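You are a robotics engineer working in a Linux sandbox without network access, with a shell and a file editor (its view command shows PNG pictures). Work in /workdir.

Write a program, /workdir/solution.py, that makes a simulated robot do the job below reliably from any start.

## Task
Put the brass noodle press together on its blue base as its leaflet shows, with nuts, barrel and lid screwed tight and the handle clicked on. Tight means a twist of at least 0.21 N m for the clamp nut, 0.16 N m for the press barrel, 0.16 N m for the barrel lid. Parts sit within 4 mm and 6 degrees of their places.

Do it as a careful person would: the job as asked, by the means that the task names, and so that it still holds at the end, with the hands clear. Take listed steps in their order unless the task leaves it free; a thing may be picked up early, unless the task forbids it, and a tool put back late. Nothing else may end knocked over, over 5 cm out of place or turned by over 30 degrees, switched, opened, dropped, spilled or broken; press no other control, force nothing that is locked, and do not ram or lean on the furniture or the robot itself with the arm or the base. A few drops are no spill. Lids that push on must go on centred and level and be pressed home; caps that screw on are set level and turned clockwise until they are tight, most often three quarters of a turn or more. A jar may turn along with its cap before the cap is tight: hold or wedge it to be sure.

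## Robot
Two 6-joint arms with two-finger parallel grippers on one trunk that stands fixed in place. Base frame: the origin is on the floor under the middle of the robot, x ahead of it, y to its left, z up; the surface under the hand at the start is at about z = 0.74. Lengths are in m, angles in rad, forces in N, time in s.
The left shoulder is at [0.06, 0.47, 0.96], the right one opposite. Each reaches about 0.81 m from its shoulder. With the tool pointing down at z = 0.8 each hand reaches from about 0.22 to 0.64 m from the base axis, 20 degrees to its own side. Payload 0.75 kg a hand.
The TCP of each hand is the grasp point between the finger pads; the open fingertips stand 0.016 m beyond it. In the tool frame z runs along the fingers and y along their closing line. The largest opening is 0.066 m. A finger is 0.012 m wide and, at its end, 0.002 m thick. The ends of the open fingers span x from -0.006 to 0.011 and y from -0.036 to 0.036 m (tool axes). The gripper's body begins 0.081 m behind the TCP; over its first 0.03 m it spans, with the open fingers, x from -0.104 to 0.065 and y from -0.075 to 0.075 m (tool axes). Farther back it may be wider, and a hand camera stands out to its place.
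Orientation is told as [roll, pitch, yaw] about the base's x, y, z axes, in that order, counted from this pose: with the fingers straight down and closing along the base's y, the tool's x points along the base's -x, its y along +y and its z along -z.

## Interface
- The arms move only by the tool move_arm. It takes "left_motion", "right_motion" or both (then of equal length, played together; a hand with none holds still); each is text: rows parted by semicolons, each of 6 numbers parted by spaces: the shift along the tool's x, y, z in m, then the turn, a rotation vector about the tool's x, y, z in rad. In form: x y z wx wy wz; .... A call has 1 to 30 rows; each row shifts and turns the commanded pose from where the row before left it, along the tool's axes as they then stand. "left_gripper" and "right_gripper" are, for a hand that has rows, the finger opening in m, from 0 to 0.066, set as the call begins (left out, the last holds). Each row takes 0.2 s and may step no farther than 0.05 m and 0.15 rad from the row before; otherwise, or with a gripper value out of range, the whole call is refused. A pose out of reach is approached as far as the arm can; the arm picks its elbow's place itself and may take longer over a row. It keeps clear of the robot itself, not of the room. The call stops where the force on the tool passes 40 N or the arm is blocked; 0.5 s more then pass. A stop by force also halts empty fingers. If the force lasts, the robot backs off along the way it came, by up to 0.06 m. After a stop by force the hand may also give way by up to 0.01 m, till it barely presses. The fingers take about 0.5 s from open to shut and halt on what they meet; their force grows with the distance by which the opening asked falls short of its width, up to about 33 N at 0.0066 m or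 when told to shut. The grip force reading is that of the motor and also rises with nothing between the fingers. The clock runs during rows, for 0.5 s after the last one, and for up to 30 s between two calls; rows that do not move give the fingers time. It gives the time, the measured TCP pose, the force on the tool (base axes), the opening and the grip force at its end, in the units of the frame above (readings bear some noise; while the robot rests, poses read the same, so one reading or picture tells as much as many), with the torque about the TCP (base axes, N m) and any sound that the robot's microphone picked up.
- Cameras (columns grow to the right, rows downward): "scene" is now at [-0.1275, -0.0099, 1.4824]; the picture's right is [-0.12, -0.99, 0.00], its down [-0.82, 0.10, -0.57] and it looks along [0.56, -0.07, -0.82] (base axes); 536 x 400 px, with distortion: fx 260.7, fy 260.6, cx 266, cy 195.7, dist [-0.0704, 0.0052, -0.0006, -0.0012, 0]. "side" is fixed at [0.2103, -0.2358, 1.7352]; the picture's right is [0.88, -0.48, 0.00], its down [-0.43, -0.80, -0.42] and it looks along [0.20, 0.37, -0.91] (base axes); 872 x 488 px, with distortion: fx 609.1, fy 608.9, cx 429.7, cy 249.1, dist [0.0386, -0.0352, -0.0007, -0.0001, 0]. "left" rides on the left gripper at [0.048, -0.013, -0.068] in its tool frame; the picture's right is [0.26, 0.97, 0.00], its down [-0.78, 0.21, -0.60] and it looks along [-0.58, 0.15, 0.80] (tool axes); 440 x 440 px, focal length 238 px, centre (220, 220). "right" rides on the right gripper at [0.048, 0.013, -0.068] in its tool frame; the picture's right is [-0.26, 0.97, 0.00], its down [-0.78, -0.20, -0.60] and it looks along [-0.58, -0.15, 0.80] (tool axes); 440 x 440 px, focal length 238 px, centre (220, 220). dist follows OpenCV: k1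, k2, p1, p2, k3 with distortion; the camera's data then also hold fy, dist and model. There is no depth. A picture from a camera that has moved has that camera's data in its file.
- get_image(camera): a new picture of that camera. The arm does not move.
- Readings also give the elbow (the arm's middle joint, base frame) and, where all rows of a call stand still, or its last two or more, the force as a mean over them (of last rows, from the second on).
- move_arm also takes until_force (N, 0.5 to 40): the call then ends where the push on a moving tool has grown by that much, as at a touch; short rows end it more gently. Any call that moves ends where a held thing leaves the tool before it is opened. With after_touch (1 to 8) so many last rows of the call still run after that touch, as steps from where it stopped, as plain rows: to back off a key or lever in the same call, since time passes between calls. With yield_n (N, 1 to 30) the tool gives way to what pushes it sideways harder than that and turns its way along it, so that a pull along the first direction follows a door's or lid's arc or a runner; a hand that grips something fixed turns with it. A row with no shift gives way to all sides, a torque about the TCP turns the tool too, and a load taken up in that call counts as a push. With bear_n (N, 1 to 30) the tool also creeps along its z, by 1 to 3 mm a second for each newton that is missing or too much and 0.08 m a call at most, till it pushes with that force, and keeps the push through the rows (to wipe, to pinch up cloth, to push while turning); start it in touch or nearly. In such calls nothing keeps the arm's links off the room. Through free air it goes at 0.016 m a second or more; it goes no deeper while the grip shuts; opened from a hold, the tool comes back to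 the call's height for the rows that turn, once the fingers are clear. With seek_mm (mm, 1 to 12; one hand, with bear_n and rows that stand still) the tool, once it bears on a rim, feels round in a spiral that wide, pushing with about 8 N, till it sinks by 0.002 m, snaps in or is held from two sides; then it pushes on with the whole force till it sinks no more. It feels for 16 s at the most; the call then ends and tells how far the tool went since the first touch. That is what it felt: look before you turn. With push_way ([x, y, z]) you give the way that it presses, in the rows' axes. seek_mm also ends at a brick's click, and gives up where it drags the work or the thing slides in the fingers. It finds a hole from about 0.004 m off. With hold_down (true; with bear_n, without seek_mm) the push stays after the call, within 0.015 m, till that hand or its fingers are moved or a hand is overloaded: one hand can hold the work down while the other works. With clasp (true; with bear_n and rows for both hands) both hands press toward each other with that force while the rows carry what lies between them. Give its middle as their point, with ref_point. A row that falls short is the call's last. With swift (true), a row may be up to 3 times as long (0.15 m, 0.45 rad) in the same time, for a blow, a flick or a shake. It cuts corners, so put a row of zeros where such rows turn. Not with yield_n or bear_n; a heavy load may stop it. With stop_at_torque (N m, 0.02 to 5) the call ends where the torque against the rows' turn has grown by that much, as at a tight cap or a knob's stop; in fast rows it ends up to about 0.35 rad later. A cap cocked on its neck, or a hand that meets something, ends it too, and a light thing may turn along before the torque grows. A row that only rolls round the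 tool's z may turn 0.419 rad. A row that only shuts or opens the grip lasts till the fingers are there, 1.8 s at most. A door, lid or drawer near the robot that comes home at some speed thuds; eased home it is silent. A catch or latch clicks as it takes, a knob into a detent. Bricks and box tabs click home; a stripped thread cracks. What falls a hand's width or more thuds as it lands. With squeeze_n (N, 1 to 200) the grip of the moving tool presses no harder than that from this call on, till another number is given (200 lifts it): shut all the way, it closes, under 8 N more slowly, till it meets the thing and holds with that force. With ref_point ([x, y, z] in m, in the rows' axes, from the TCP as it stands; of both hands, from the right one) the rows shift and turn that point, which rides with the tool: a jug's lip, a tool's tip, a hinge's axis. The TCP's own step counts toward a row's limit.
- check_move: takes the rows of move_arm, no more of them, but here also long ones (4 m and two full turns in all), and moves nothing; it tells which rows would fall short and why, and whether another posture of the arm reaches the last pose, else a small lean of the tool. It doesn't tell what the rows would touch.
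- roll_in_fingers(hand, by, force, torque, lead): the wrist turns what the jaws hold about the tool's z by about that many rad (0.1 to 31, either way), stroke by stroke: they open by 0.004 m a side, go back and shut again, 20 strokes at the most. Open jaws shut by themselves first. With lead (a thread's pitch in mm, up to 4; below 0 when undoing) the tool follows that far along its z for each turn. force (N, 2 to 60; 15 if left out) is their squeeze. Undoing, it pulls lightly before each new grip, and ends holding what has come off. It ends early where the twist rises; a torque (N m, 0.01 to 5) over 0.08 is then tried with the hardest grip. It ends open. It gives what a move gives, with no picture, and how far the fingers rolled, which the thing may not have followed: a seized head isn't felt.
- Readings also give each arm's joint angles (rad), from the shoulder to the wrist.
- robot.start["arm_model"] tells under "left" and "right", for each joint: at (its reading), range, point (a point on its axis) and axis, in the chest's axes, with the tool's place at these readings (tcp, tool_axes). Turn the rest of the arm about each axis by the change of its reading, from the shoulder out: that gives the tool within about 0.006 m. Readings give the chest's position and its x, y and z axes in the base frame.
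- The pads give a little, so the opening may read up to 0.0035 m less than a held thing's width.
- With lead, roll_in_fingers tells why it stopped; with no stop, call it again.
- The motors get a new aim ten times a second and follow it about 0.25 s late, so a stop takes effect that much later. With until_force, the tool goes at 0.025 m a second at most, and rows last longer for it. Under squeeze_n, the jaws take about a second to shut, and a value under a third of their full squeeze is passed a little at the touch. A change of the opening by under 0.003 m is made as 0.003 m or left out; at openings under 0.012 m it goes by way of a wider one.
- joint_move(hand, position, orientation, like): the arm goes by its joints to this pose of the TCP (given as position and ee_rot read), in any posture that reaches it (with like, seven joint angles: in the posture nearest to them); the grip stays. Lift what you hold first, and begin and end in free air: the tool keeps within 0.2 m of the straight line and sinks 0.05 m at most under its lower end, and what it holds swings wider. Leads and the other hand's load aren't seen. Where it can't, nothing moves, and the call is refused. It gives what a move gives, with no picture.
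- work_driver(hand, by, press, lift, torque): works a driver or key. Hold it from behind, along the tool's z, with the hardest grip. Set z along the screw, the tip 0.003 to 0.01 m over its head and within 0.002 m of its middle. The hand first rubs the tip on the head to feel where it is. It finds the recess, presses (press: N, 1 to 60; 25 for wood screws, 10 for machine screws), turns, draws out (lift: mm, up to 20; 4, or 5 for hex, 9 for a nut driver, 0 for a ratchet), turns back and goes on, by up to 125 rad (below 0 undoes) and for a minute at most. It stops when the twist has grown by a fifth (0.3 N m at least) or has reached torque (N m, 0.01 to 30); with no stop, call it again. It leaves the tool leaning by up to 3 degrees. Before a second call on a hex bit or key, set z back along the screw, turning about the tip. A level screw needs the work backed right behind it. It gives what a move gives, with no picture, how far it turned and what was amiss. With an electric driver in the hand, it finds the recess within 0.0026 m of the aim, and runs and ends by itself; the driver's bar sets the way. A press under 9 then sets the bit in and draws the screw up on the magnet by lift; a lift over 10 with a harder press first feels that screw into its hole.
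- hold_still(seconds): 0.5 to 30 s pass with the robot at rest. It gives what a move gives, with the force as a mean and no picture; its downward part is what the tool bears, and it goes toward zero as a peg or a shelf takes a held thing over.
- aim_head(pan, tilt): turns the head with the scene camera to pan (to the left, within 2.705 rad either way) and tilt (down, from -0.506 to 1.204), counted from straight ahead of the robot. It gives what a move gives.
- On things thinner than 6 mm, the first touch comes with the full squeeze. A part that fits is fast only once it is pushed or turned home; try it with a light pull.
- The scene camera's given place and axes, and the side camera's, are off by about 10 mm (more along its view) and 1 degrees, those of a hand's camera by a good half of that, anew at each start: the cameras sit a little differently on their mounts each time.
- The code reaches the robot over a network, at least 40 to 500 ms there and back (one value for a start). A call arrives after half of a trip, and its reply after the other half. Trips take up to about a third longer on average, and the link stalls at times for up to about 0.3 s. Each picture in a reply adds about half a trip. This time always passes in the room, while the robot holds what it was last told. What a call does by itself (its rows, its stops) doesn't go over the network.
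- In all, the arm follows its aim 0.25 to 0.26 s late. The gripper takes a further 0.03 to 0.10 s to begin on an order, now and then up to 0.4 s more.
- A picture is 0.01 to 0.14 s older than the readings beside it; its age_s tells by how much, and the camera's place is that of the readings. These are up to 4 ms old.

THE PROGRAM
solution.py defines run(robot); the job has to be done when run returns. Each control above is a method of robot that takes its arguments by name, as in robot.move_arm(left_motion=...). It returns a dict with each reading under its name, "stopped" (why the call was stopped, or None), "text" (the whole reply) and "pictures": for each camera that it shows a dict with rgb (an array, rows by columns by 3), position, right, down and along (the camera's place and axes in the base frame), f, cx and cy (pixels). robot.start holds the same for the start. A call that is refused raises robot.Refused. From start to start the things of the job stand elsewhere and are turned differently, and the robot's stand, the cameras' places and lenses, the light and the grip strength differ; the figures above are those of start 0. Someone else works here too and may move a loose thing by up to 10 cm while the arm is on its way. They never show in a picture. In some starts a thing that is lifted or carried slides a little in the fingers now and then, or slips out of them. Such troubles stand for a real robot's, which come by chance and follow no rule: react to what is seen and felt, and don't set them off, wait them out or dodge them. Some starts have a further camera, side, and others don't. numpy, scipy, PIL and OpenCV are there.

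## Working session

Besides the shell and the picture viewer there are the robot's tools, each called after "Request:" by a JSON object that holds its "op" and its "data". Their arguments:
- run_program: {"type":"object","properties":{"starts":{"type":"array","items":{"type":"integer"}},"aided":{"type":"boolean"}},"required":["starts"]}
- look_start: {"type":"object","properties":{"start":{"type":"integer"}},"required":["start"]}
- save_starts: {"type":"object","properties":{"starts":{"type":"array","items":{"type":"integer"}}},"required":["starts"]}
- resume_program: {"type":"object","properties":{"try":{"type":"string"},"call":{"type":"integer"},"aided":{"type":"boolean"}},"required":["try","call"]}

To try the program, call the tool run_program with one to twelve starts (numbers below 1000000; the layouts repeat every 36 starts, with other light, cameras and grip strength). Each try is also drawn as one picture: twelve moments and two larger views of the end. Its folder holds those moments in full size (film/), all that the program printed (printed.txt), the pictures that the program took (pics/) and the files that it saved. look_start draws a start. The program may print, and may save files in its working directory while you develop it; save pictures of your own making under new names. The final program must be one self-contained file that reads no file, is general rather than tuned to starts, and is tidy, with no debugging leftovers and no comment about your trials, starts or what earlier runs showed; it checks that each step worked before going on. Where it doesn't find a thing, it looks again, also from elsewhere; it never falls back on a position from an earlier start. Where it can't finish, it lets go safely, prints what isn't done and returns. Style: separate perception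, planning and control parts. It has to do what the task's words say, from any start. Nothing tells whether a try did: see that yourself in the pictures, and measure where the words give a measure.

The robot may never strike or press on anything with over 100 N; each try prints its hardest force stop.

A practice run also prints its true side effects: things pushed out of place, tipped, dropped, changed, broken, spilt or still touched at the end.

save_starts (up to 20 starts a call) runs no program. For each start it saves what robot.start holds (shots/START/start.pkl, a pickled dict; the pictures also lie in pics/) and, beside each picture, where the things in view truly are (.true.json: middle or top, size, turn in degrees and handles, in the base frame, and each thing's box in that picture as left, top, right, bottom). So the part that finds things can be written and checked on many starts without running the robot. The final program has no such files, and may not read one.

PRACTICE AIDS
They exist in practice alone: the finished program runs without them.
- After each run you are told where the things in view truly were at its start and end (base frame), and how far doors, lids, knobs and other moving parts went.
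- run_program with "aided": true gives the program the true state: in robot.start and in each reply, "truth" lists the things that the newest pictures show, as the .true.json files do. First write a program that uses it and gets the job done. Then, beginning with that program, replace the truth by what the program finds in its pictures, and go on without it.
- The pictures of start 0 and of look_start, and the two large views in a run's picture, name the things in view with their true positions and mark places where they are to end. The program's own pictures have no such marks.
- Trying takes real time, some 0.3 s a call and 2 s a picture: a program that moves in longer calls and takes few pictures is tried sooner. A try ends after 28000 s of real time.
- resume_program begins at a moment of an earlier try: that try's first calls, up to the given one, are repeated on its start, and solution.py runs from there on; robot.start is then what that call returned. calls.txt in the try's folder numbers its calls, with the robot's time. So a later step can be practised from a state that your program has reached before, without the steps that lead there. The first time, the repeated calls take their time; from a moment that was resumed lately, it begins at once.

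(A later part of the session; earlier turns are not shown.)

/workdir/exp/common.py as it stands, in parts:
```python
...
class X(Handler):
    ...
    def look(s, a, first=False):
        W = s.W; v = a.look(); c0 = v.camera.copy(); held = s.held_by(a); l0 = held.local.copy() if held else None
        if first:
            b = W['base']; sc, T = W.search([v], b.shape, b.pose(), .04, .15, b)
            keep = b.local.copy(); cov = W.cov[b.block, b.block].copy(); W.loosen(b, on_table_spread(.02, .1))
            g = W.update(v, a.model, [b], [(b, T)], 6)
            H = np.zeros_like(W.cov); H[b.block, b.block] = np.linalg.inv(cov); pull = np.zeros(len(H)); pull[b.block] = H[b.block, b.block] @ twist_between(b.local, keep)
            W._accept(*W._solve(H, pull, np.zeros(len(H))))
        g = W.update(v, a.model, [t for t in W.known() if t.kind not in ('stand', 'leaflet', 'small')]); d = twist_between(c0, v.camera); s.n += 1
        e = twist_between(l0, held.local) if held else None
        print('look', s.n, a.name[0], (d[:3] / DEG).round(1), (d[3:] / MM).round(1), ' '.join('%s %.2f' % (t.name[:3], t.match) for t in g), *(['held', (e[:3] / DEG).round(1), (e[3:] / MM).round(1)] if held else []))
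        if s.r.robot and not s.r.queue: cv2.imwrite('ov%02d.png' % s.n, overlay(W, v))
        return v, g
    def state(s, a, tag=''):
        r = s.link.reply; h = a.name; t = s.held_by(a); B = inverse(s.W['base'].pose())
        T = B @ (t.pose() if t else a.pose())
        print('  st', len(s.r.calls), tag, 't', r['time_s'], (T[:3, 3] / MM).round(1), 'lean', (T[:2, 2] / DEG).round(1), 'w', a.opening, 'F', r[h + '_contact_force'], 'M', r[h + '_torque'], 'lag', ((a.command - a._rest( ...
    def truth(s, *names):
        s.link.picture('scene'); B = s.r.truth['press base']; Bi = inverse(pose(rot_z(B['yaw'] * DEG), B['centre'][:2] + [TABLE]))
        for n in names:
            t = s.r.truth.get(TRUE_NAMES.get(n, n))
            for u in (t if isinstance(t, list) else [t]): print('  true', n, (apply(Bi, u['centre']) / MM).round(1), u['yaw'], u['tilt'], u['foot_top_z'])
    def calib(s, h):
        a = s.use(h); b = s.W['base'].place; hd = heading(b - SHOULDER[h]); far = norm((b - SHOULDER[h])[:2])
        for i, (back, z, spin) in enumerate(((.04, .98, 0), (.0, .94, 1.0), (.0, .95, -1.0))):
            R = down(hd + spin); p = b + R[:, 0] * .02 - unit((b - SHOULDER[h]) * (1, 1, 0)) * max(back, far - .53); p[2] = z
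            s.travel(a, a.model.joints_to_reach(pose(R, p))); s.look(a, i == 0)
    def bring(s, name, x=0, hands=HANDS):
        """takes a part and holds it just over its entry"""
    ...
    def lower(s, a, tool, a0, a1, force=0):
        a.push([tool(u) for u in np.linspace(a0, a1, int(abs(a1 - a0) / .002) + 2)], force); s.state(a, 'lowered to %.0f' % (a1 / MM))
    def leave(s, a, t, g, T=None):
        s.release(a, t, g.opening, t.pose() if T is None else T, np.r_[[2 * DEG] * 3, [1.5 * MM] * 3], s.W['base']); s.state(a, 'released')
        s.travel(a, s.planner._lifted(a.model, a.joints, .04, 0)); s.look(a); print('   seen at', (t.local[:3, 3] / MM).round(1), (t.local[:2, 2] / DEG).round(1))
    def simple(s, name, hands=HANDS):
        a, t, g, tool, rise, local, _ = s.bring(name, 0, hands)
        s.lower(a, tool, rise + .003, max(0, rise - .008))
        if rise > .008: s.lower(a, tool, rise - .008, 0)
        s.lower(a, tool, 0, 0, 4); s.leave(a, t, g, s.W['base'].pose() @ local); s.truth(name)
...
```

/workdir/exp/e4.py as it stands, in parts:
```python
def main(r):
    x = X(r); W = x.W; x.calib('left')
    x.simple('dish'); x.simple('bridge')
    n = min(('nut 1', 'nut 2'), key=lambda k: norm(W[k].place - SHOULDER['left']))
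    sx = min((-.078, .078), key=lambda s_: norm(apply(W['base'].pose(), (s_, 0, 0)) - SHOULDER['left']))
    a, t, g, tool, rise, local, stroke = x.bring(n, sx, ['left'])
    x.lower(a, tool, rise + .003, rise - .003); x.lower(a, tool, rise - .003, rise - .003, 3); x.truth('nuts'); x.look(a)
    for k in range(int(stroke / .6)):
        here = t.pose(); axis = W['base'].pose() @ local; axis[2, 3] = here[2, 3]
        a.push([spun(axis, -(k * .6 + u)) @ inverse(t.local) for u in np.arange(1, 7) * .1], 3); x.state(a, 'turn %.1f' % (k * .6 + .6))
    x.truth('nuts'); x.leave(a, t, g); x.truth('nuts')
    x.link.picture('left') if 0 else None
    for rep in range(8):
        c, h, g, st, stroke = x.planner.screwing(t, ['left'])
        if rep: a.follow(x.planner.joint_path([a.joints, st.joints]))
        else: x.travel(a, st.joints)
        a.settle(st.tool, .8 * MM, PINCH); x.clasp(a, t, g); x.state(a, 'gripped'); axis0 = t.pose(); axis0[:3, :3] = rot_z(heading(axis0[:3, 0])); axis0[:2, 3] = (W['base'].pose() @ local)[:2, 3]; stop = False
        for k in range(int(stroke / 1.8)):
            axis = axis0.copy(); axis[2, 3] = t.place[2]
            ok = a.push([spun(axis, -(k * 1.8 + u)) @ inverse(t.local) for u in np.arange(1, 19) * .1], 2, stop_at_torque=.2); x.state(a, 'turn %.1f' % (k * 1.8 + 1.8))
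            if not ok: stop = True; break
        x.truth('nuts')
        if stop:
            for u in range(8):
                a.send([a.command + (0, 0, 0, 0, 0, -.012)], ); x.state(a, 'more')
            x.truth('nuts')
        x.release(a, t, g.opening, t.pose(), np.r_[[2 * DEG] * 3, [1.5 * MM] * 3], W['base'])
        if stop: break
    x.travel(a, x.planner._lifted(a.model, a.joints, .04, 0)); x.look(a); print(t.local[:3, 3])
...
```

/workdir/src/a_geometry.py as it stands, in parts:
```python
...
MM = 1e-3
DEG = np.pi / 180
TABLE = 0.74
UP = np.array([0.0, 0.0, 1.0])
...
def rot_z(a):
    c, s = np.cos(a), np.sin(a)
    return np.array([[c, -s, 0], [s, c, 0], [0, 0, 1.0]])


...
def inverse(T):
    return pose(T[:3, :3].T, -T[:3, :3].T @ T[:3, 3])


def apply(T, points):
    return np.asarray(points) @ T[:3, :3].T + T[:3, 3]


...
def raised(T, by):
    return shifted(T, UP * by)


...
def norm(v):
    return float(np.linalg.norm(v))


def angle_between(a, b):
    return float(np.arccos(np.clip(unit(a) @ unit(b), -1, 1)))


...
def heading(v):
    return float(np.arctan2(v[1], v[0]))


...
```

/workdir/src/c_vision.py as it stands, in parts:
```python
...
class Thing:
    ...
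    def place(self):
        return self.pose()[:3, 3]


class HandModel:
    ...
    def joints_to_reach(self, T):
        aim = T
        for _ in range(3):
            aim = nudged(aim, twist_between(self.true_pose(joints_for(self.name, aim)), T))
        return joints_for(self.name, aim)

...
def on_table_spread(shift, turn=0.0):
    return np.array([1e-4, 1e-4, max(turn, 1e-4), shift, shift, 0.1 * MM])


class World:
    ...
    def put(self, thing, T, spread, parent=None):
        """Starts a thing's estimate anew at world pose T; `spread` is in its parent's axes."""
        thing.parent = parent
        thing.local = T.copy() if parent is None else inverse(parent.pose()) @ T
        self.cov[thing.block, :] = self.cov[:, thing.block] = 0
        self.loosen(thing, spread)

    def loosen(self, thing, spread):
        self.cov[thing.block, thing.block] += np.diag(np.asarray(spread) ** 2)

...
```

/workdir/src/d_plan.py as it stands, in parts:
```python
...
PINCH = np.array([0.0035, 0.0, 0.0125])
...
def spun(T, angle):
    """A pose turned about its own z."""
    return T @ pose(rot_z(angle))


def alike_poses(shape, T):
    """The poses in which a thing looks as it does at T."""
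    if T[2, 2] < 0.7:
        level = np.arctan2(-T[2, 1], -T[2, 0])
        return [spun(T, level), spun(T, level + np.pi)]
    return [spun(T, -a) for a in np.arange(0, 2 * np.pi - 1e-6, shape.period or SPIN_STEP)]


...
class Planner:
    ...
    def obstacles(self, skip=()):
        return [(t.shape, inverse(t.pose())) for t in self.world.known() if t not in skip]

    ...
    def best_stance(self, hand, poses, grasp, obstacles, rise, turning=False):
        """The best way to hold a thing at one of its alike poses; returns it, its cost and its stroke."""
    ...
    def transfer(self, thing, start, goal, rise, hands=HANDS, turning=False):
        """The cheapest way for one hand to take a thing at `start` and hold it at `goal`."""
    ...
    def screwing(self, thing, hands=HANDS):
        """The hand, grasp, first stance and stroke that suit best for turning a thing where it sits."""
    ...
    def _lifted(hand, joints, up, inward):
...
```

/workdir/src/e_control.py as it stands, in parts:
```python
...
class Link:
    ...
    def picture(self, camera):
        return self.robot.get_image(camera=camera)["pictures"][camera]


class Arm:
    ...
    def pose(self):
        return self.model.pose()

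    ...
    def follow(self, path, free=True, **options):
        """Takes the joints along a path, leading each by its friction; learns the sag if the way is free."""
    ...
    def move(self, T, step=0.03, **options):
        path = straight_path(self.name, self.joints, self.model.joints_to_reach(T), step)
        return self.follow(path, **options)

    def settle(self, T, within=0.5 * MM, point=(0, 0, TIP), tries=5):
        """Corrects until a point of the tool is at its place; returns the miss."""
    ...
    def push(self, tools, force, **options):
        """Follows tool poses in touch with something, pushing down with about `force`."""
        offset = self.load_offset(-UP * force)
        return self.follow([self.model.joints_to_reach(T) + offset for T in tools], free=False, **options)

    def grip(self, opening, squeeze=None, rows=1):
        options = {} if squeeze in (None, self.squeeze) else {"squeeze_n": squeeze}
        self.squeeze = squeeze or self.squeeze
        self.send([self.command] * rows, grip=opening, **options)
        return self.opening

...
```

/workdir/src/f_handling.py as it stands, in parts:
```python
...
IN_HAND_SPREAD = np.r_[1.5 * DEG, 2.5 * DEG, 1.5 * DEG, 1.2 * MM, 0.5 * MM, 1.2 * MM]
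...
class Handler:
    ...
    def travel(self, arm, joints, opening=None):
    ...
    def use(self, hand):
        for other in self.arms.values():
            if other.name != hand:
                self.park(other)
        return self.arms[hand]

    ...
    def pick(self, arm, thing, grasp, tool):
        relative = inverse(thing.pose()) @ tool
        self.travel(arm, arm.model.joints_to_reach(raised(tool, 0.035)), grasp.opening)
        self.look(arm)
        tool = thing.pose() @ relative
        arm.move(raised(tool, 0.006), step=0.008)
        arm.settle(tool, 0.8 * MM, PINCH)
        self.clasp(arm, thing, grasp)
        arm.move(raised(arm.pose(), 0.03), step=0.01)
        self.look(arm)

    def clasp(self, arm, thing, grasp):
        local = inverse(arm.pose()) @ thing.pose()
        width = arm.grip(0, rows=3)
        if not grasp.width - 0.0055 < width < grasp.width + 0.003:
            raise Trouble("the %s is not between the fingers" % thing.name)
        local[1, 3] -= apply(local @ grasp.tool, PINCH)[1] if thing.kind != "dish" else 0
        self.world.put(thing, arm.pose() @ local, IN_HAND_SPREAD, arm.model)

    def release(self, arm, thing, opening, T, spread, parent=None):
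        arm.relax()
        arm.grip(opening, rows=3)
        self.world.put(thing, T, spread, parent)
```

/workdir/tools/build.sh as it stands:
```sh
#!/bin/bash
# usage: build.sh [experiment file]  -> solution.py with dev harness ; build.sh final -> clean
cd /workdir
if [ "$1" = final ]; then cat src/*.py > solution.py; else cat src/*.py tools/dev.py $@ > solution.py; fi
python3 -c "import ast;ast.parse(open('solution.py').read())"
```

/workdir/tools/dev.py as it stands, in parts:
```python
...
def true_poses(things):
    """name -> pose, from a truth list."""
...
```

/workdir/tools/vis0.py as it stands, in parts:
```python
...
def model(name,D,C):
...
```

```bash
cd /workdir; grep -A100 'look 19' runs/012_start21/printed.txt | grep -v '314' | cut -c1-170 | head -44
```

```text
look 19 l [-0.1  0.1  0. ] [-0.4  0.4 -0. ] bas 0.77 dis 0.42 bri 0.64 nut 0.54 han 0.58
   seen at [-77.7  -0.6 100.4] [-0.2  0.9]
  true nuts [-78.   0. 109.] -120.0 0 [0.842, 0.857]
  st 99 gripped t 188.3 [-78.5  -1.   99.7] lean [0.1 0.8] w 0.027 F [1.5, -0.7, 3.5] M [0.08, 0.01, -0.09] lag [-5.  8.  5.  3. -1. -5.]
  st 100 turn 1.8 t 194.9 [-78.    0.4  99.2] lean [0.2 0.1] w 0.027 F [-3.4, 2.2, 4.9] M [0.1, 0.14, 0.09] lag [  3.   8.  -1.   1.  -4. -10.]
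  st 101 turn 3.6 t 199.2 [-76.8  -0.4  98.7] lean [-0.3 -0.2] w 0.027 F [7.0, -4.9, -0.3] M [-0.17, 0.14, 0.13] lag [  2.  -3.   6.  -0.   7. -14.]
  st 102 turn 5.4 t 203.5 [-77.8  -1.2  98.3] lean [-0. -0.] w 0.0268 F [1.5, -2.0, -1.7] M [-0.22, -0.18, 0.11] lag [-6. -1.  5. -1.  4. -9.]
  true nuts [-78.   0. 108.] -75.0 0 [0.84, 0.855]
  st 108 gripped t 218.0 [-78.3  -0.9  98.2] lean [-0.1 -0.1] w 0.027 F [4.8, -4.7, 0.2] M [0.15, 0.05, -0.1] lag [ 1. -1. -4. -2.  4.  2.]
  st 109 turn 1.8 t 224.3 [-78.1   0.1  97.8] lean [-0.4 -0.1] w 0.027 F [0.0, -0.9, 2.1] M [0.18, 0.12, 0.12] lag [  5.  15. -12.  -6.  12.  -3.]
  st 110 turn 3.6 t 228.6 [-77.1  -0.7  97.3] lean [-0.6 -0.3] w 0.0268 F [3.6, -4.3, 0.3] M [-0.28, -0.07, 0.12] lag [ 4.  0. -1. -8. 13. -7.]
  st 111 turn 5.4 t 232.9 [-78.   -1.2  97. ] lean [-0.2 -0.1] w 0.0268 F [4.1, -5.2, 1.2] M [-0.28, 0.01, 0.17] lag [ -6.  -1.   2.  -1.   5. -11.]
  true nuts [-78.   0. 107.] -29.0 0 [0.839, 0.854]
  st 122 gripped t 252.4 [-77.8  -0.4  97.1] lean [-0.2 -0. ] w 0.027 F [-7.1, 4.4, -0.1] M [-0.08, -0.08, 0.05] lag [ 1.  1. -5. -3. -0.  4.]
  st 123 turn 1.8 t 257.1 [-77.8  -0.7  96.7] lean [-0.2  0.3] w 0.027 F [-5.1, 1.2, 3.8] M [0.15, -0.01, 0.08] lag [ 3. 11. -6. -6.  1.  0.]
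  st 124 turn 3.6 t 261.4 [-78.   -0.5  96.5] lean [-0.2 -0. ] w 0.027 F [4.9, -4.2, 1.4] M [-0.15, 0.21, 0.17] lag [ 5.  1.  5. -4.  5. -9.]
  st 125 turn 5.4 t 265.6 [-78.   -0.4  96.1] lean [-0.1  0.2] w 0.027 F [5.6, -6.1, -0.7] M [0.05, -0.14, 0.13] lag [-1. -6. 10. -7. -3.  1.]
  true nuts [-78.   0. 106.] 17.0 0 [0.838, 0.853]
  st 136 gripped t 284.6 [-77.5  -0.6  95.9] lean [-0.1 -0. ] w 0.0268 F [2.3, -0.8, 3.0] M [-0.22, 0.18, -0.09] lag [-0. -1.  6.  2.  2. -1.]
  st 137 turn 1.8 t 291.2 [-77.8  -0.6  95.5] lean [-0.   0.2] w 0.0268 F [-2.4, 2.6, 3.6] M [0.15, 0.12, 0.11] lag [ 2. 11. -6. -3.  1. -6.]
  st 138 turn 3.6 t 295.5 [-78.   -0.3  94.8] lean [0.1 0.1] w 0.0268 F [5.5, -4.4, 2.5] M [-0.03, -0.09, 0.12] lag [ 4. -7. 11. -1. -3. -7.]
  st 139 turn 5.4 t 299.8 [-77.9  -0.3  94.6] lean [-0.1  0. ] w 0.0268 F [5.5, -3.8, 3.0] M [0.05, 0.21, 0.07] lag [-4. -4.  8. -2.  0. -3.]
  true nuts [-78.   0. 105.] 62.0 0 [0.837, 0.852]
  st 146 turn 1.8 t 319.8 [-77.8  -1.1  94. ] lean [-0.1  0.3] w 0.027 F [-3.1, 2.1, 4.2] M [0.23, 0.15, 0.12] lag [ 2. 10. -6. -4. -1. -1.]
  st 147 turn 3.6 t 324.1 [-78.5  -0.7  93.7] lean [-0.   0.1] w 0.027 F [6.0, -4.2, 3.3] M [0.14, -0.27, 0.1] lag [ 5. -1.  7. -2.  1.  1.]
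  st 148 turn 5.4 t 329.2 [-77.8  -0.6  93.4] lean [-0.1 -0.1] w 0.027 F [-0.7, -0.8, 0.1] M [-0.24, -0.18, 0.09] lag [ -5.  -3.   6.  -2.   3. -12.]
  true nuts [-78.  -1. 104.] 108.0 0 [0.836, 0.851]
  st 156 gripped t 345.5 [-77.8  -0.6  93.5] lean [-0.2 -0.2] w 0.027 F [0.7, -2.0, -0.1] M [0.14, -0.08, 0.07] lag [-1. -7. -1. -3. -0.  1.]
  st 157 turn 1.8 t 351.4 [-77.8  -0.9  92.9] lean [-0.1  0.1] w 0.027 F [-7.9, 4.7, 0.3] M [-0.36, -0.13, 0.15] lag [  2.  13. -10.  -4.   5. -12.]
  st 158 turn 3.6 t 355.6 [-77.9  -0.9  92.7] lean [-0.3 -0.1] w 0.027 F [2.5, -3.2, -0.2] M [-0.08, -0.07, 0.06] lag [ 4. -1.  2. -4.  6. -5.]
  st 159 turn 5.4 t 359.9 [-78.   -0.7  92.1] lean [-0.  0.] w 0.027 F [4.5, -5.1, 3.9] M [0.24, 0.1, 0.16] lag [-5. -3.  7. -1.  3. -4.]
  true nuts [-78.  -1. 102.] 154.0 0 [0.835, 0.85]
  st 170 gripped t 380.0 [-78.2  -1.3  92.2] lean [0.1 0.1] w 0.0274 F [-0.8, 1.8, -0.8] M [0.05, 0.03, 0.14] lag [ 4.  2. -8.  0.  0. -4.]
   [171] stopped in row 4 (left hand): the torque grew by the amount asked; the commanded pose is now the measured one
  st 171 turn 1.8 t 381.6 [-78.2  -1.2  92.4] lean [0.1 0.2] w 0.027 F [3.5, -1.7, 1.6] M [0.06, 0.11, -0.18] lag [0. 0. 0. 0. 0. 0.]
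  true nuts [-78.  -1. 102.] 134.0 0 [0.835, 0.85]
  st 173 more t 382.7 [-78.1  -1.3  92.4] lean [0.  0.1] w 0.027 F [1.8, -2.4, 0.3] M [0.1, 0.17, 0.01] lag [  0.   1.  -2.  -1.   2. -11.]
  st 174 more t 383.6 [-78.1  -1.3  92.4] lean [0.  0.1] w 0.027 F [2.2, -2.4, 0.6] M [0.14, 0.05, 0.44] lag [  0.   1.  -2.  -1.   2. -23.]
  st 175 more t 384.4 [-78.1  -1.2  92.5] lean [0.  0.1] w 0.027 F [0.3, -0.9, 0.7] M [0.12, 0.01, 0.56] lag [  0.   1.  -2.  -0.   3. -30.]
  st 176 more t 385.3 [-78.1  -1.3  92.4] lean [-0.1  0.2] w 0.027 F [1.5, -2.5, 2.4] M [0.18, 0.12, 0.55] lag [  1.   1.  -1.  -4.   2. -33.]
  st 177 more t 386.1 [-78.1  -1.2  92.4] lean [-0.2  0.3] w 0.027 F [0.4, -2.9, 2.1] M [0.08, 0.06, 0.6] lag [  3.   1.  -2.  -6.   3. -31.]
  st 178 more t 387.0 [-78.2  -1.4  92.5] lean [-0.2  0.3] w 0.027 F [-3.3, 1.3, -0.9] M [-0.13, -0.18, 0.66] lag [  3.   2.  -2.  -6.   3. -34.]
  st 179 more t 387.9 [-78.2  -1.3  92.5] lean [-0.2  0.3] w 0.027 F [-3.1, 1.4, 0.3] M [-0.14, -0.19, 0.68] lag [  3.   1.  -2.  -6.   2. -36.]
  st 180 more t 388.7 [-78.5  -1.5  92.5] lean [-0.   0.3] w 0.0272 F [-5.4, 2.4, -0.6] M [-0.14, -0.11, 0.75] lag [  2.   1.  -1.  -4.   0. -36.]
```

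```bash
cd /workdir; python3 - <<'E'
s=open('exp/e4.py').read()
s=s[:s.index("    x.link.picture('left') if 0")]
s+='''    x.calib('right'); n = 'nut 2' if n == 'nut 1' else 'nut 1'
    a, t, g, tool, rise, local, stroke = x.bring(n, -sx, ['right'])
    x.lower(a, tool, rise + .003, rise - .004); x.lower(a, tool, rise - .004, rise - .004, 3); x.truth('nuts')
    x.screw(a, t, g, local, stroke, 26)
REPLAY = ('/workdir/runs/011_start21', 95)
'''
open('exp/e5.py','w').write(s)
s=open('exp/common.py').read()
s=s.replace('''    def simple(s''','''    def screw(x, a, t, g, local, stroke, reps, squeeze=None):
        W = x.W; high = 0; stances = None
        for rep in range(reps):
            if rep:
                if rep == 1:
                    c, h, g, st, stroke = x.planner.screwing(t, [a.name]); x.travel(a, x.planner._lifted(a.model, a.joints, .03, 0)); x.look(a); print('seen', t.local[:3, 3], 'tilt', angle_between(st.tool[:3, 2], -UP) / DEG, 'stroke', stroke / DEG)
                    c, h, g, st, stroke = x.planner.screwing(t, [a.name]); x.travel(a, st.joints, g.opening); first = st.tool @ inverse(g.tool)
                else:
                    first[2, 3] = t.place[2]
                    a.follow([a.model.joints_to_reach(spun(first, -u) @ g.tool) for u in np.linspace(stroke, 0, int(stroke / .14) + 2)[1:]])
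                a.settle(first @ g.tool, 1.0 * MM, PINCH, 2); a.grip(0, squeeze, 1); W.put(t, first, IN_HAND_SPREAD, a.model)
            axis = t.pose(); axis[:3, :3] = rot_z(heading(axis[:3, 0])); axis[:2, 3] = (W['base'].pose() @ local)[:2, 3]
            a.push([spun(axis, -u) @ inverse(t.local) for u in np.linspace(0, stroke, int(stroke / .13) + 2)[1:]], 2 if rep < 3 else 0)
            tz = a.pose()[:3, 2] @ x.link.reply[a.name + '_torque']; x.state(a, 'rep %d tz %.2f' % (rep, -tz))
            T = t.pose(); T[:3, :3] = rot_z(heading(T[:3, 0])); T[:2, 3] = axis[:2, 3]
            x.release(a, t, g.width + .009, T, np.r_[[1 * DEG] * 3, [1.5 * MM] * 3], W['base'])
            high += -tz > .35
            if rep < 3 or rep % 5 == 0 or high: x.truth('nuts' if t.kind == 'nut' else t.name)
            if high > 1: break
        x.travel(a, x.planner._lifted(a.model, a.joints, .04, 0)); x.look(a); print(t.local[:3, 3])
    def simple(s''')
open('exp/common.py','w').write(s)
E
tools/build.sh exp/common.py exp/e5.py
```

```text
(no output)
```

Request:
{"op": "resume_program", "data": {"try": "011_start21", "call": 95, "aided": true}}

```text
start 21: the program ran to its end; ended at 574 s after 210 calls; force stops 0; side effects: none; picture: runs/013_start21/film.png
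truly, at the start (base frame, m): press base middle [0.41, 0.125, 0.794], turned -90.0 degrees; enamel dish middle [0.455, 0.335, 0.755], turned 9.0 degrees; press bridge middle [0.272, 0.326, 0.748], turned -96.0 degrees; pierced die middle [0.283, -0.163, 0.748], turned -90.0 degrees; plunger middle [0.526, 0.061, 0.803], turned -60.0 degrees; clamp nut middle [0.28, 0.072, 0.747], turned -1.0 degrees; clamp nut middle [0.52, -0.189, 0.747], turned 99.0 degrees; press barrel middle [0.395, -0.067, 0.767], turned -178.0 degrees; barrel lid middle [0.537, -0.123, 0.749], turned -8.0 degrees; cross handle middle [0.287, -0.041, 0.754], turned -83.0 degrees; pot stand middle [0.435, -0.33, 0.811], turned -90.0 degrees; flame spreader middle [0.275, -0.265, 0.754], turned -90.0 degrees; filler cap middle [0.275, -0.35, 0.748], turned 90.0 degrees; wick knob middle [0.275, -0.425, 0.749], turned 90.0 degrees; press leaflet middle [0.708, 0.165, 0.873], turned -88.0 degrees
truly, at the end (base frame, m): press base middle [0.452, 0.138, 0.794], turned -63.0 degrees; enamel dish middle [0.481, 0.394, 0.755], turned 7.0 degrees; press bridge middle [0.453, 0.137, 0.833], turned -64.0 degrees; pierced die middle [0.283, -0.163, 0.748], turned -90.0 degrees; plunger middle [0.57, 0.079, 0.803], turned -75.0 degrees; clamp nut middle [0.418, 0.207, 0.849], turned -94.0 degrees; clamp nut middle [0.487, 0.068, 0.842], turned -80.0 degrees; press barrel middle [0.395, -0.067, 0.767], turned -178.0 degrees; barrel lid middle [0.537, -0.123, 0.749], turned -8.0 degrees; cross handle middle [0.287, -0.041, 0.754], turned -83.0 degrees; press leaflet middle [0.708, 0.165, 0.873], turned -88.0 degrees; flame spreader middle [0.275, -0.265, 0.754], turned -90.0 degrees; pot stand middle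 [0.435, -0.33, 0.811], turned -90.0 degrees; filler cap middle [0.275, -0.35, 0.748], turned 90.0 degrees
 lag [  9.  18. -26.  -9.  12.   9.]
  st 215 rep 13 tz 0.24 t 409.3 [79.4  1.5 92.3] lean [-0.  -0.5] w 0.0287 F [-2.6, -12.7, 3.3] M [-0.2, 0.05, 0.16] lag [  5.  22. -39.   7.  23.  -0.]
  st 222 rep 14 tz 0.12 t 422.5 [79.6  1.4 92.2] lean [-0.1 -0.5] w 0.0268 F [-8.8, -14.7, 6.6] M [0.13, 0.26, 0.18] lag [  4.   6.  -6.   8.  -3. -11.]
  st 229 rep 15 tz 0.14 t 436.1 [79.7  1.5 92.1] lean [-0.6 -0.9] w 0.027 F [-3.0, -9.5, 4.9] M [0.05, 0.15, 0.18] lag [  1.   6. -10.  18.  -1.  -4.]
  true nuts [-78.   0. 109.] -121.0 0 [0.842, 0.857]
  true nuts [ 78.  -1. 104.] -122.0 0 [0.836, 0.851]
  st 237 rep 16 tz 0.09 t 449.4 [79.6  1.9 91.8] lean [-0.6 -1.4] w 0.0287 F [-5.4, -12.0, 10.1] M [0.13, 0.13, 0.17] lag [ -0.  14. -29.  27.  14.  -9.]
  st 244 rep 17 tz 0.07 t 463.2 [79.4 -0.8 91.5] lean [-1. -1.] w 0.027 F [-5.7, -8.6, 12.4] M [0.14, 0.13, 0.15] lag [ -4.   7. -14.  22.  -3.  -3.]
  st 251 rep 18 tz -0.07 t 476.4 [79.4 -0.7 91.4] lean [-1.2 -1.2] w 0.027 F [-5.7, -6.9, 14.8] M [0.52, 0.16, 0.21] lag [-5.  3. -7. 26. -9. -1.]
   [258] stopped in row 17 (right hand): the held thing left the tool; the commanded pose is now the measured one
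  st 258 rep 19 tz -0.04 t 489.9 [ 70.8 -18.   90.9] lean [-1.5 -1.4] w 0.0 F [1.2, 6.1, 1.3] M [0.0, 0.08, -0.06] lag [0. 0. 0. 0. 0. 0.]
  st 265 rep 20 tz 0.10 t 503.5 [ 38.8 -62.   82.2] lean [1.3 2.7] w 0.0 F [-5.0, -15.0, 0.6] M [-0.05, -0.08, 0.09] lag [-94.   5. -14. -51.  33.  25.]
  true nuts [-77.8   1.2 109. ] -112.0 0 [0.842, 0.857]
  true nuts [ 78.9  -0.3 102. ] -98.0 0 [0.835, 0.85]
  st 273 rep 21 tz 0.13 t 517.4 [91.7 12.5 68. ] lean [-0.8  1.1] w 0.0 F [-17.8, -15.1, 1.9] M [0.08, 0.09, 0.19] lag [ 37.   6. -46. -13.  27.  10.]
  st 280 rep 22 tz 0.08 t 530.9 [75.3 -2.6 70.6] lean [0.4 0.7] w 0.0 F [-7.1, -15.3, 0.2] M [0.0, 0.05, 0.09] lag [  4.  12.  -2. -15.   1.  19.]
  st 287 rep 23 tz 0.11 t 544.9 [79.5 -3.  64.7] lean [-0.8  1.1] w 0.0 F [-7.8, -15.6, 2.6] M [-0.08, -0.03, 0.09] lag [  5.   1.  -7. -16.  -3.  27.]
  st 293 rep 24 tz 0.14 t 557.0 [76.4 -1.4 63. ] lean [0.  0.2] w 0.0 F [-6.7, -16.9, 1.4] M [-0.09, -0.07, 0.12] lag [ 3.  5. -5. -7.  5. 12.]
  st 300 rep 25 tz 0.07 t 570.0 [74.9 -2.  67. ] lean [0.6 0.2] w 0.0 F [-6.6, -15.7, 1.8] M [0.04, 0.12, 0.09] lag [  2.  16.  -7. -10.   5.  10.]
  true nuts [-76.9   1.  109. ] -94.0 0 [0.842, 0.857]
  true nuts [ 78.3  -0.6 102. ] -80.0 0 [0.835, 0.85]
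look 28 r [-0.1  0.  -0. ] [-0.  -0.2  0.4] bar 0.79 lid 0.77
[0.078 0.    0.067]
```

```bash
cd /workdir; grep -A200 'look 19' runs/013_start21/printed.txt | grep -v 'true nuts .-78' | cut -c1-180 | head -50
```

```text
look 19 l [-0.1  0.1  0. ] [-0.4  0.4 -0. ] bas 0.77 dis 0.42 bri 0.64 nut 0.54 han 0.58
   seen at [-77.7  -0.6 100.4] [-0.2  0.9]
  true nuts [314. 110.   7.] 99.0 0 [0.74, 0.755]
look 20 r [ 1.2  0.1 -2.9] [-1.8  4.   2.1] bas 0.67 bri 0.77 plu 0.69 nut 0.65 nut 0.73 bar 0.69 lid 0.80 han 0.75
look 21 r [-0.1  0.1  0.1] [-1.5 -0.7 -1.3] bas 0.73 bri 0.72 plu 0.58 bar 0.70 han 0.68
look 22 r [ 0.  -0.2 -0. ] [ 0.8 -0.4  0.7] bas 0.64 bri 0.71 die 0.63 plu 0.69 nut 0.72 bar 0.73 lid 0.80 han 0.71
== nut 2 right cost 2.6 tilt 22 call 103
look 23 r [-0.1  0.  -0. ] [ 0.4 -1.1 -0.3] nut 0.71 lid 0.71
look 24 r [ 0.1 -0.   0. ] [-0.  -0.2  0.5] nut 0.68 lid 0.62 held [ 0.1  0.  -0. ] [-0.5 -0.1 -0.6]
  st 110 picked t 207.5 [317.4 108.3  22.8] lean [-0.9  0.6] w 0.027 F [1.6, 2.1, -5.4] M [-0.11, -0.07, -0.05] lag [-0. -8. -1.  2.  3. -5.]
   lean in hand [0.6 0.9]
look 25 r [ 0.3  0.2 -0.1] [-0.9  0.3 -0.5] bas 0.63 dis 0.41 bri 0.70 plu 0.56 nut 0.42 nut 0.55 held [ 0.   0.1 -0. ] [ 0. -0. -0.]
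look 26 r [ 0.1 -0.   0. ] [0.1 0.3 0.1] bas 0.62 dis 0.45 bri 0.60 plu 0.54 nut 0.46 nut 0.60 held [-0. -0.  0.] [ 0.   0.  -0.1]
  st 125 hover t 229.0 [ 77.8   0.8 112.3] lean [ 0.2 -0.1] w 0.027 F [5.6, 6.6, 0.9] M [-0.04, 0.14, -0.08] lag [ 1.  3.  8.  2. -2. -1.]
  st 126 lowered to 11 t 230.7 [ 78.6   0.5 106.4] lean [ 0.1 -0.2] w 0.027 F [2.9, 3.6, 1.0] M [-0.13, 0.03, -0.03] lag [ 1. 14.  1.  3.  2. -6.]
  st 127 lowered to 11 t 231.8 [ 78.6   0.6 105.6] lean [-0.4 -0.4] w 0.027 F [-4.0, -3.4, 0.9] M [0.03, 0.1, -0.04] lag [-1. 10.  8. -7. -3. -3.]
  true nuts [ 79.   0. 113.] -100.0 1 [0.845, 0.861]
  st 129 rep 0 tz 0.10 t 235.5 [ 77.6  -0.8 102.4] lean [0.1 0.1] w 0.027 F [-4.8, -11.4, -6.2] M [0.13, 0.05, 0.16] lag [  4.  12. -13. -15.  14.   3.]
  true nuts [ 78.   0. 110.] 159.0 0 [0.842, 0.857]
look 27 r [-0.  -0.2  0. ] [ 0.4  0.1 -0.2] bas 0.46 bri 0.66 plu 0.63 nut 0.67 bar 0.78 lid 0.79
seen [0.0782 0.0004 0.1022] tilt 30.00000000019847 stroke 119.99999999999999
  st 138 rep 1 tz 0.23 t 255.2 [ 77.1   1.  101.3] lean [ 0.  -0.4] w 0.027 F [-4.9, -12.7, -0.2] M [-0.14, 0.21, 0.17] lag [  4.  13. -11. -13.  15.   6.]
  true nuts [ 78.   0. 109.] 60.0 0 [0.842, 0.857]
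  st 144 rep 2 tz 0.09 t 267.4 [ 77.7   0.3 100.4] lean [-0.2 -0.3] w 0.0287 F [-4.4, -12.6, 0.2] M [0.04, 0.08, 0.12] lag [  2.   9.  -2. -12.   4.   4.]
  true nuts [ 78.  -1. 109.] -62.0 0 [0.841, 0.856]
  st 150 rep 3 tz 0.01 t 279.3 [77.8  0.6 99.6] lean [0.4 0.1] w 0.0287 F [-6.2, -16.0, -0.2] M [0.18, 0.09, 0.11] lag [  6.  10. -12.  -6.   9.  -1.]
  st 155 rep 4 tz 0.03 t 291.1 [77.8  0.1 98.8] lean [0.4 0.7] w 0.027 F [-4.8, -14.2, -0.4] M [0.22, 0.01, 0.15] lag [  8.  -2.  14. -16. -10.   6.]
  st 160 rep 5 tz 0.11 t 302.5 [77.7  0.4 97.6] lean [0.4 0.1] w 0.0285 F [-7.8, -16.7, 0.4] M [-0.02, 0.12, 0.11] lag [  6.   8. -10.  -4.   8.  -4.]
  true nuts [ 78.  -1. 108.] -65.0 0 [0.84, 0.855]
  st 168 rep 6 tz 0.17 t 316.2 [77.9  0.1 97.1] lean [0.3 0.5] w 0.0287 F [-4.6, -13.7, -0.2] M [-0.1, 0.11, 0.13] lag [  8.   9.  -8. -13.   4.   7.]
  st 175 rep 7 tz 0.05 t 330.2 [79.7 -0.8 96.4] lean [0.4 0.6] w 0.0268 F [-9.6, -19.6, 1.3] M [0.24, 0.0, 0.19] lag [  8.  19. -27. -12.   9.  -3.]
  st 181 rep 8 tz 0.03 t 343.1 [79.5  1.2 95.2] lean [0.1 0.3] w 0.027 F [-6.0, -16.6, -0.7] M [0.18, -0.04, 0.14] lag [ 9.  5. -3. -8. -2. -0.]
  st 186 rep 9 tz 0.05 t 354.7 [79.5  0.  94. ] lean [0.1 0.3] w 0.0283 F [-8.0, -18.2, 1.4] M [0.15, 0.06, 0.14] lag [ 7.  8. -9. -7. -1. -4.]
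  st 193 rep 10 tz 0.01 t 368.4 [79.5  0.2 93.2] lean [0.2 0.4] w 0.0289 F [-9.5, -19.6, 2.8] M [0.25, 0.1, 0.14] lag [  8.  15. -20. -10.   7.   1.]
  true nuts [ 78.    0.4 105. ] 39.0 0 [0.838, 0.853]
  st 201 rep 11 tz 0.02 t 381.9 [79.5  0.5 92.8] lean [0.  0.3] w 0.027 F [-5.0, -16.2, 1.6] M [0.16, 0.15, 0.1] lag [ 7.  9. -9. -6. -1.  2.]
  st 208 rep 12 tz 0.07 t 395.8 [79.6  0.7 92.6] lean [0.1 0.4] w 0.0285 F [-8.0, -15.2, 3.7] M [0.09, -0.08, 0.14] lag [  9.  18. -26.  -9.  12.   9.]
  st 215 rep 13 tz 0.24 t 409.3 [79.4  1.5 92.3] lean [-0.  -0.5] w 0.0287 F [-2.6, -12.7, 3.3] M [-0.2, 0.05, 0.16] lag [  5.  22. -39.   7.  23.  -0.]
  st 222 rep 14 tz 0.12 t 422.5 [79.6  1.4 92.2] lean [-0.1 -0.5] w 0.0268 F [-8.8, -14.7, 6.6] M [0.13, 0.26, 0.18] lag [  4.   6.  -6.   8.  -3. -11.]
  st 229 rep 15 tz 0.14 t 436.1 [79.7  1.5 92.1] lean [-0.6 -0.9] w 0.027 F [-3.0, -9.5, 4.9] M [0.05, 0.15, 0.18] lag [  1.   6. -10.  18.  -1.  -4.]
  true nuts [ 78.  -1. 104.] -122.0 0 [0.836, 0.851]
  st 237 rep 16 tz 0.09 t 449.4 [79.6  1.9 91.8] lean [-0.6 -1.4] w 0.0287 F [-5.4, -12.0, 10.1] M [0.13, 0.13, 0.17] lag [ -0.  14. -29.  27.  14.  -9.]
  st 244 rep 17 tz 0.07 t 463.2 [79.4 -0.8 91.5] lean [-1. -1.] w 0.027 F [-5.7, -8.6, 12.4] M [0.14, 0.13, 0.15] lag [ -4.   7. -14.  22.  -3.  -3.]
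  st 251 rep 18 tz -0.07 t 476.4 [79.4 -0.7 91.4] lean [-1.2 -1.2] w 0.027 F [-5.7, -6.9, 14.8] M [0.52, 0.16, 0.21] lag [-5.  3. -7. 26. -9. -1.]
   [258] stopped in row 17 (right hand): the held thing left the tool; the commanded pose is now the measured one
  st 258 rep 19 tz -0.04 t 489.9 [ 70.8 -18.   90.9] lean [-1.5 -1.4] w 0.0 F [1.2, 6.1, 1.3] M [0.0, 0.08, -0.06] lag [0. 0. 0. 0. 0. 0.]
  st 265 rep 20 tz 0.10 t 503.5 [ 38.8 -62.   82.2] lean [1.3 2.7] w 0.0 F [-5.0, -15.0, 0.6] M [-0.05, -0.08, 0.09] lag [-94.   5. -14. -51.  33.  25.]
  true nuts [-77.8   1.2 109. ] -112.0 0 [0.842, 0.857]
  true nuts [ 78.9  -0.3 102. ] -98.0 0 [0.835, 0.85]
  st 273 rep 21 tz 0.13 t 517.4 [91.7 12.5 68. ] lean [-0.8  1.1] w 0.0 F [-17.8, -15.1, 1.9] M [0.08, 0.09, 0.19] lag [ 37.   6. -46. -13.  27.  10.]
```

```bash
cd /workdir; python3 - <<'E'
s=open('exp/common.py').read()
i=s.index('    def screw(x'); j=s.index('    def simple(s')
s=s[:i]+'''    def screw(x, a, t, g, local, stroke, reps, squeeze=None):
        W = x.W; high = 0
        for rep in range(reps):
            if rep:
                x.travel(a, x.planner._lifted(a.model, a.joints, .02, 0)); W.loosen(t, np.r_[0, 0, 0, 0, 0, .002]); x.look(a)
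                c, h, g, st, stroke = x.planner.screwing(t, [a.name]); print('seen', t.local[:3, 3], 'tilt', angle_between(st.tool[:3, 2], -UP) / DEG, 'stroke', stroke / DEG)
                x.travel(a, a.model.joints_to_reach(raised(st.tool, .012)), g.opening); a.move(st.tool, step=.005); a.settle(st.tool, 1.0 * MM, PINCH, 2); x.clasp(a, t, g)
            axis = t.pose(); axis[:3, :3] = rot_z(heading(axis[:3, 0])); axis[:2, 3] = (W['base'].pose() @ local)[:2, 3]
            n = int(stroke / 1.1) + 1
            for k in range(n):
                axis[2, 3] = t.place[2]
                ok = a.push([spun(axis, -u) @ inverse(t.local) for u in np.linspace(k * stroke / n, (k + 1) * stroke / n, 11)[1:]], 3, stop_at_torque=.35)
                x.state(a, 'rep %d %.0f' % (rep, (k + 1) * stroke / n / DEG))
                if not ok: high += 1; break
            T = t.pose(); T[:3, :3] = rot_z(heading(T[:3, 0])); T[:2, 3] = axis[:2, 3]
            x.release(a, t, g.opening, T, np.r_[[1 * DEG] * 3, [1.5 * MM] * 3], W['base']); x.truth(t.name)
            if high > 1: break
        x.travel(a, x.planner._lifted(a.model, a.joints, .04, 0)); x.look(a); print(t.local[:3, 3])
    def stand(s, name):
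        W = s.W; t = W[name]; U = pose(p=np.r_[apply(t.pose(), (0, 0, .04))[:2], TABLE]); c, h, g, st = s.planner.transfer(t, t.pose(), U, .03); a = s.use(h)
        print('== stand', h, c, angle_between(st.tool[:3, 2], -UP) / DEG, g.tool[:3, 3]); s.pick(a, t, g, st.tool); s.state(a, 'picked')
        st, c, _ = s.planner.best_stance(a.model, alike_poses(t.shape, U), g, s.planner.obstacles([t]), .03)
        t.local = spun(t.local, heading((inverse(t.local)[:3, :3] @ (0, 1, 0))) - np.pi / 2); U = st.tool @ inverse(g.tool); tool = lambda up: raised(U, up) @ inverse(t.local)
        s.travel(a, a.model.joints_to_reach(tool(.02))); W.loosen(t, np.r_[0, 4 * DEG, 0, .003, 0, .003]); s.look(a); s.truth(name)
        a.move(tool(.005), step=.005); s.lower(a, tool, .005, 0, 3); s.release(a, t, g.opening, U, on_table_spread(.003)); s.travel(a, s.planner._lifted(a.model, a.joints, .06, 0)); s.look(a); s.truth(name)
'''+s[j:]
s=s.replace('''        if first:
            b =''','''        for k, T in true_poses(s.r.calls[-1][2].get('truth') or []).items():
            if k[:3] != 'nut' and k in W.things and W[k].parent is None and norm(T[:3, 3] - W[k].place) > .008: print('MOVED', k); W.put(W[k], T, on_table_spread(.001, .01))
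        if first:
            b =''')
open('exp/common.py','w').write(s)
s=open('src/f_handling.py').read()
s=s.replace('''        self.look(arm)
        tool = thing.pose() @ relative
''','''        self.look(arm)
        if norm((thing.pose() @ relative - tool)[:3, 3]) > 0.01:
            return self.pick(arm, thing, grasp, thing.pose() @ relative)
        tool = thing.pose() @ relative
''')
open('src/f_handling.py','w').write(s)
E
cat > exp/e6.py <<'E'
def main(r):
    x = X(r); W = x.W; x.calib('right'); x.calib('left')
    x.simple('dish'); x.simple('bridge'); x.simple('die')
    if W['barrel'].pose()[2, 2] < .7: x.stand('barrel')
    a, t, g, tool, rise, local, stroke = x.bring('barrel'); x.lower(a, tool, rise + .003, rise - .008); x.lower(a, tool, rise - .008, .004, 3); x.truth('barrel')
    x.screw(a, t, g, local, stroke, 14)
    x.simple('plunger')
    a, t, g, tool, rise, local, stroke = x.bring('lid'); x.lower(a, tool, rise + .003, rise - .02); x.lower(a, tool, rise - .02, .016); x.lower(a, tool, .016, .006, 3); x.truth('lid')
    x.screw(a, t, g, local, stroke, 14)
    a, t, g, tool, rise, local, stroke = x.bring('handle'); x.lower(a, tool, rise + .003, rise - .008); x.truth('handle', 'plunger')
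    for f in (3, 6, 9, 12, 16, 20):
        z = (inverse(W['base'].pose() @ local) @ t.pose())[2, 3]; x.lower(a, tool, z, z - .002, f)
    x.truth('handle', 'plunger'); x.leave(a, t, g); x.truth('handle', 'plunger')
E
tools/build.sh exp/common.py exp/e6.py; (for i in $(seq 40); do sleep 15; ps aux --sort=-%cpu | head -5 | cut -c1-150; echo; done > v/ps.txt 2>&1 &)
```

```text
(no output)
```

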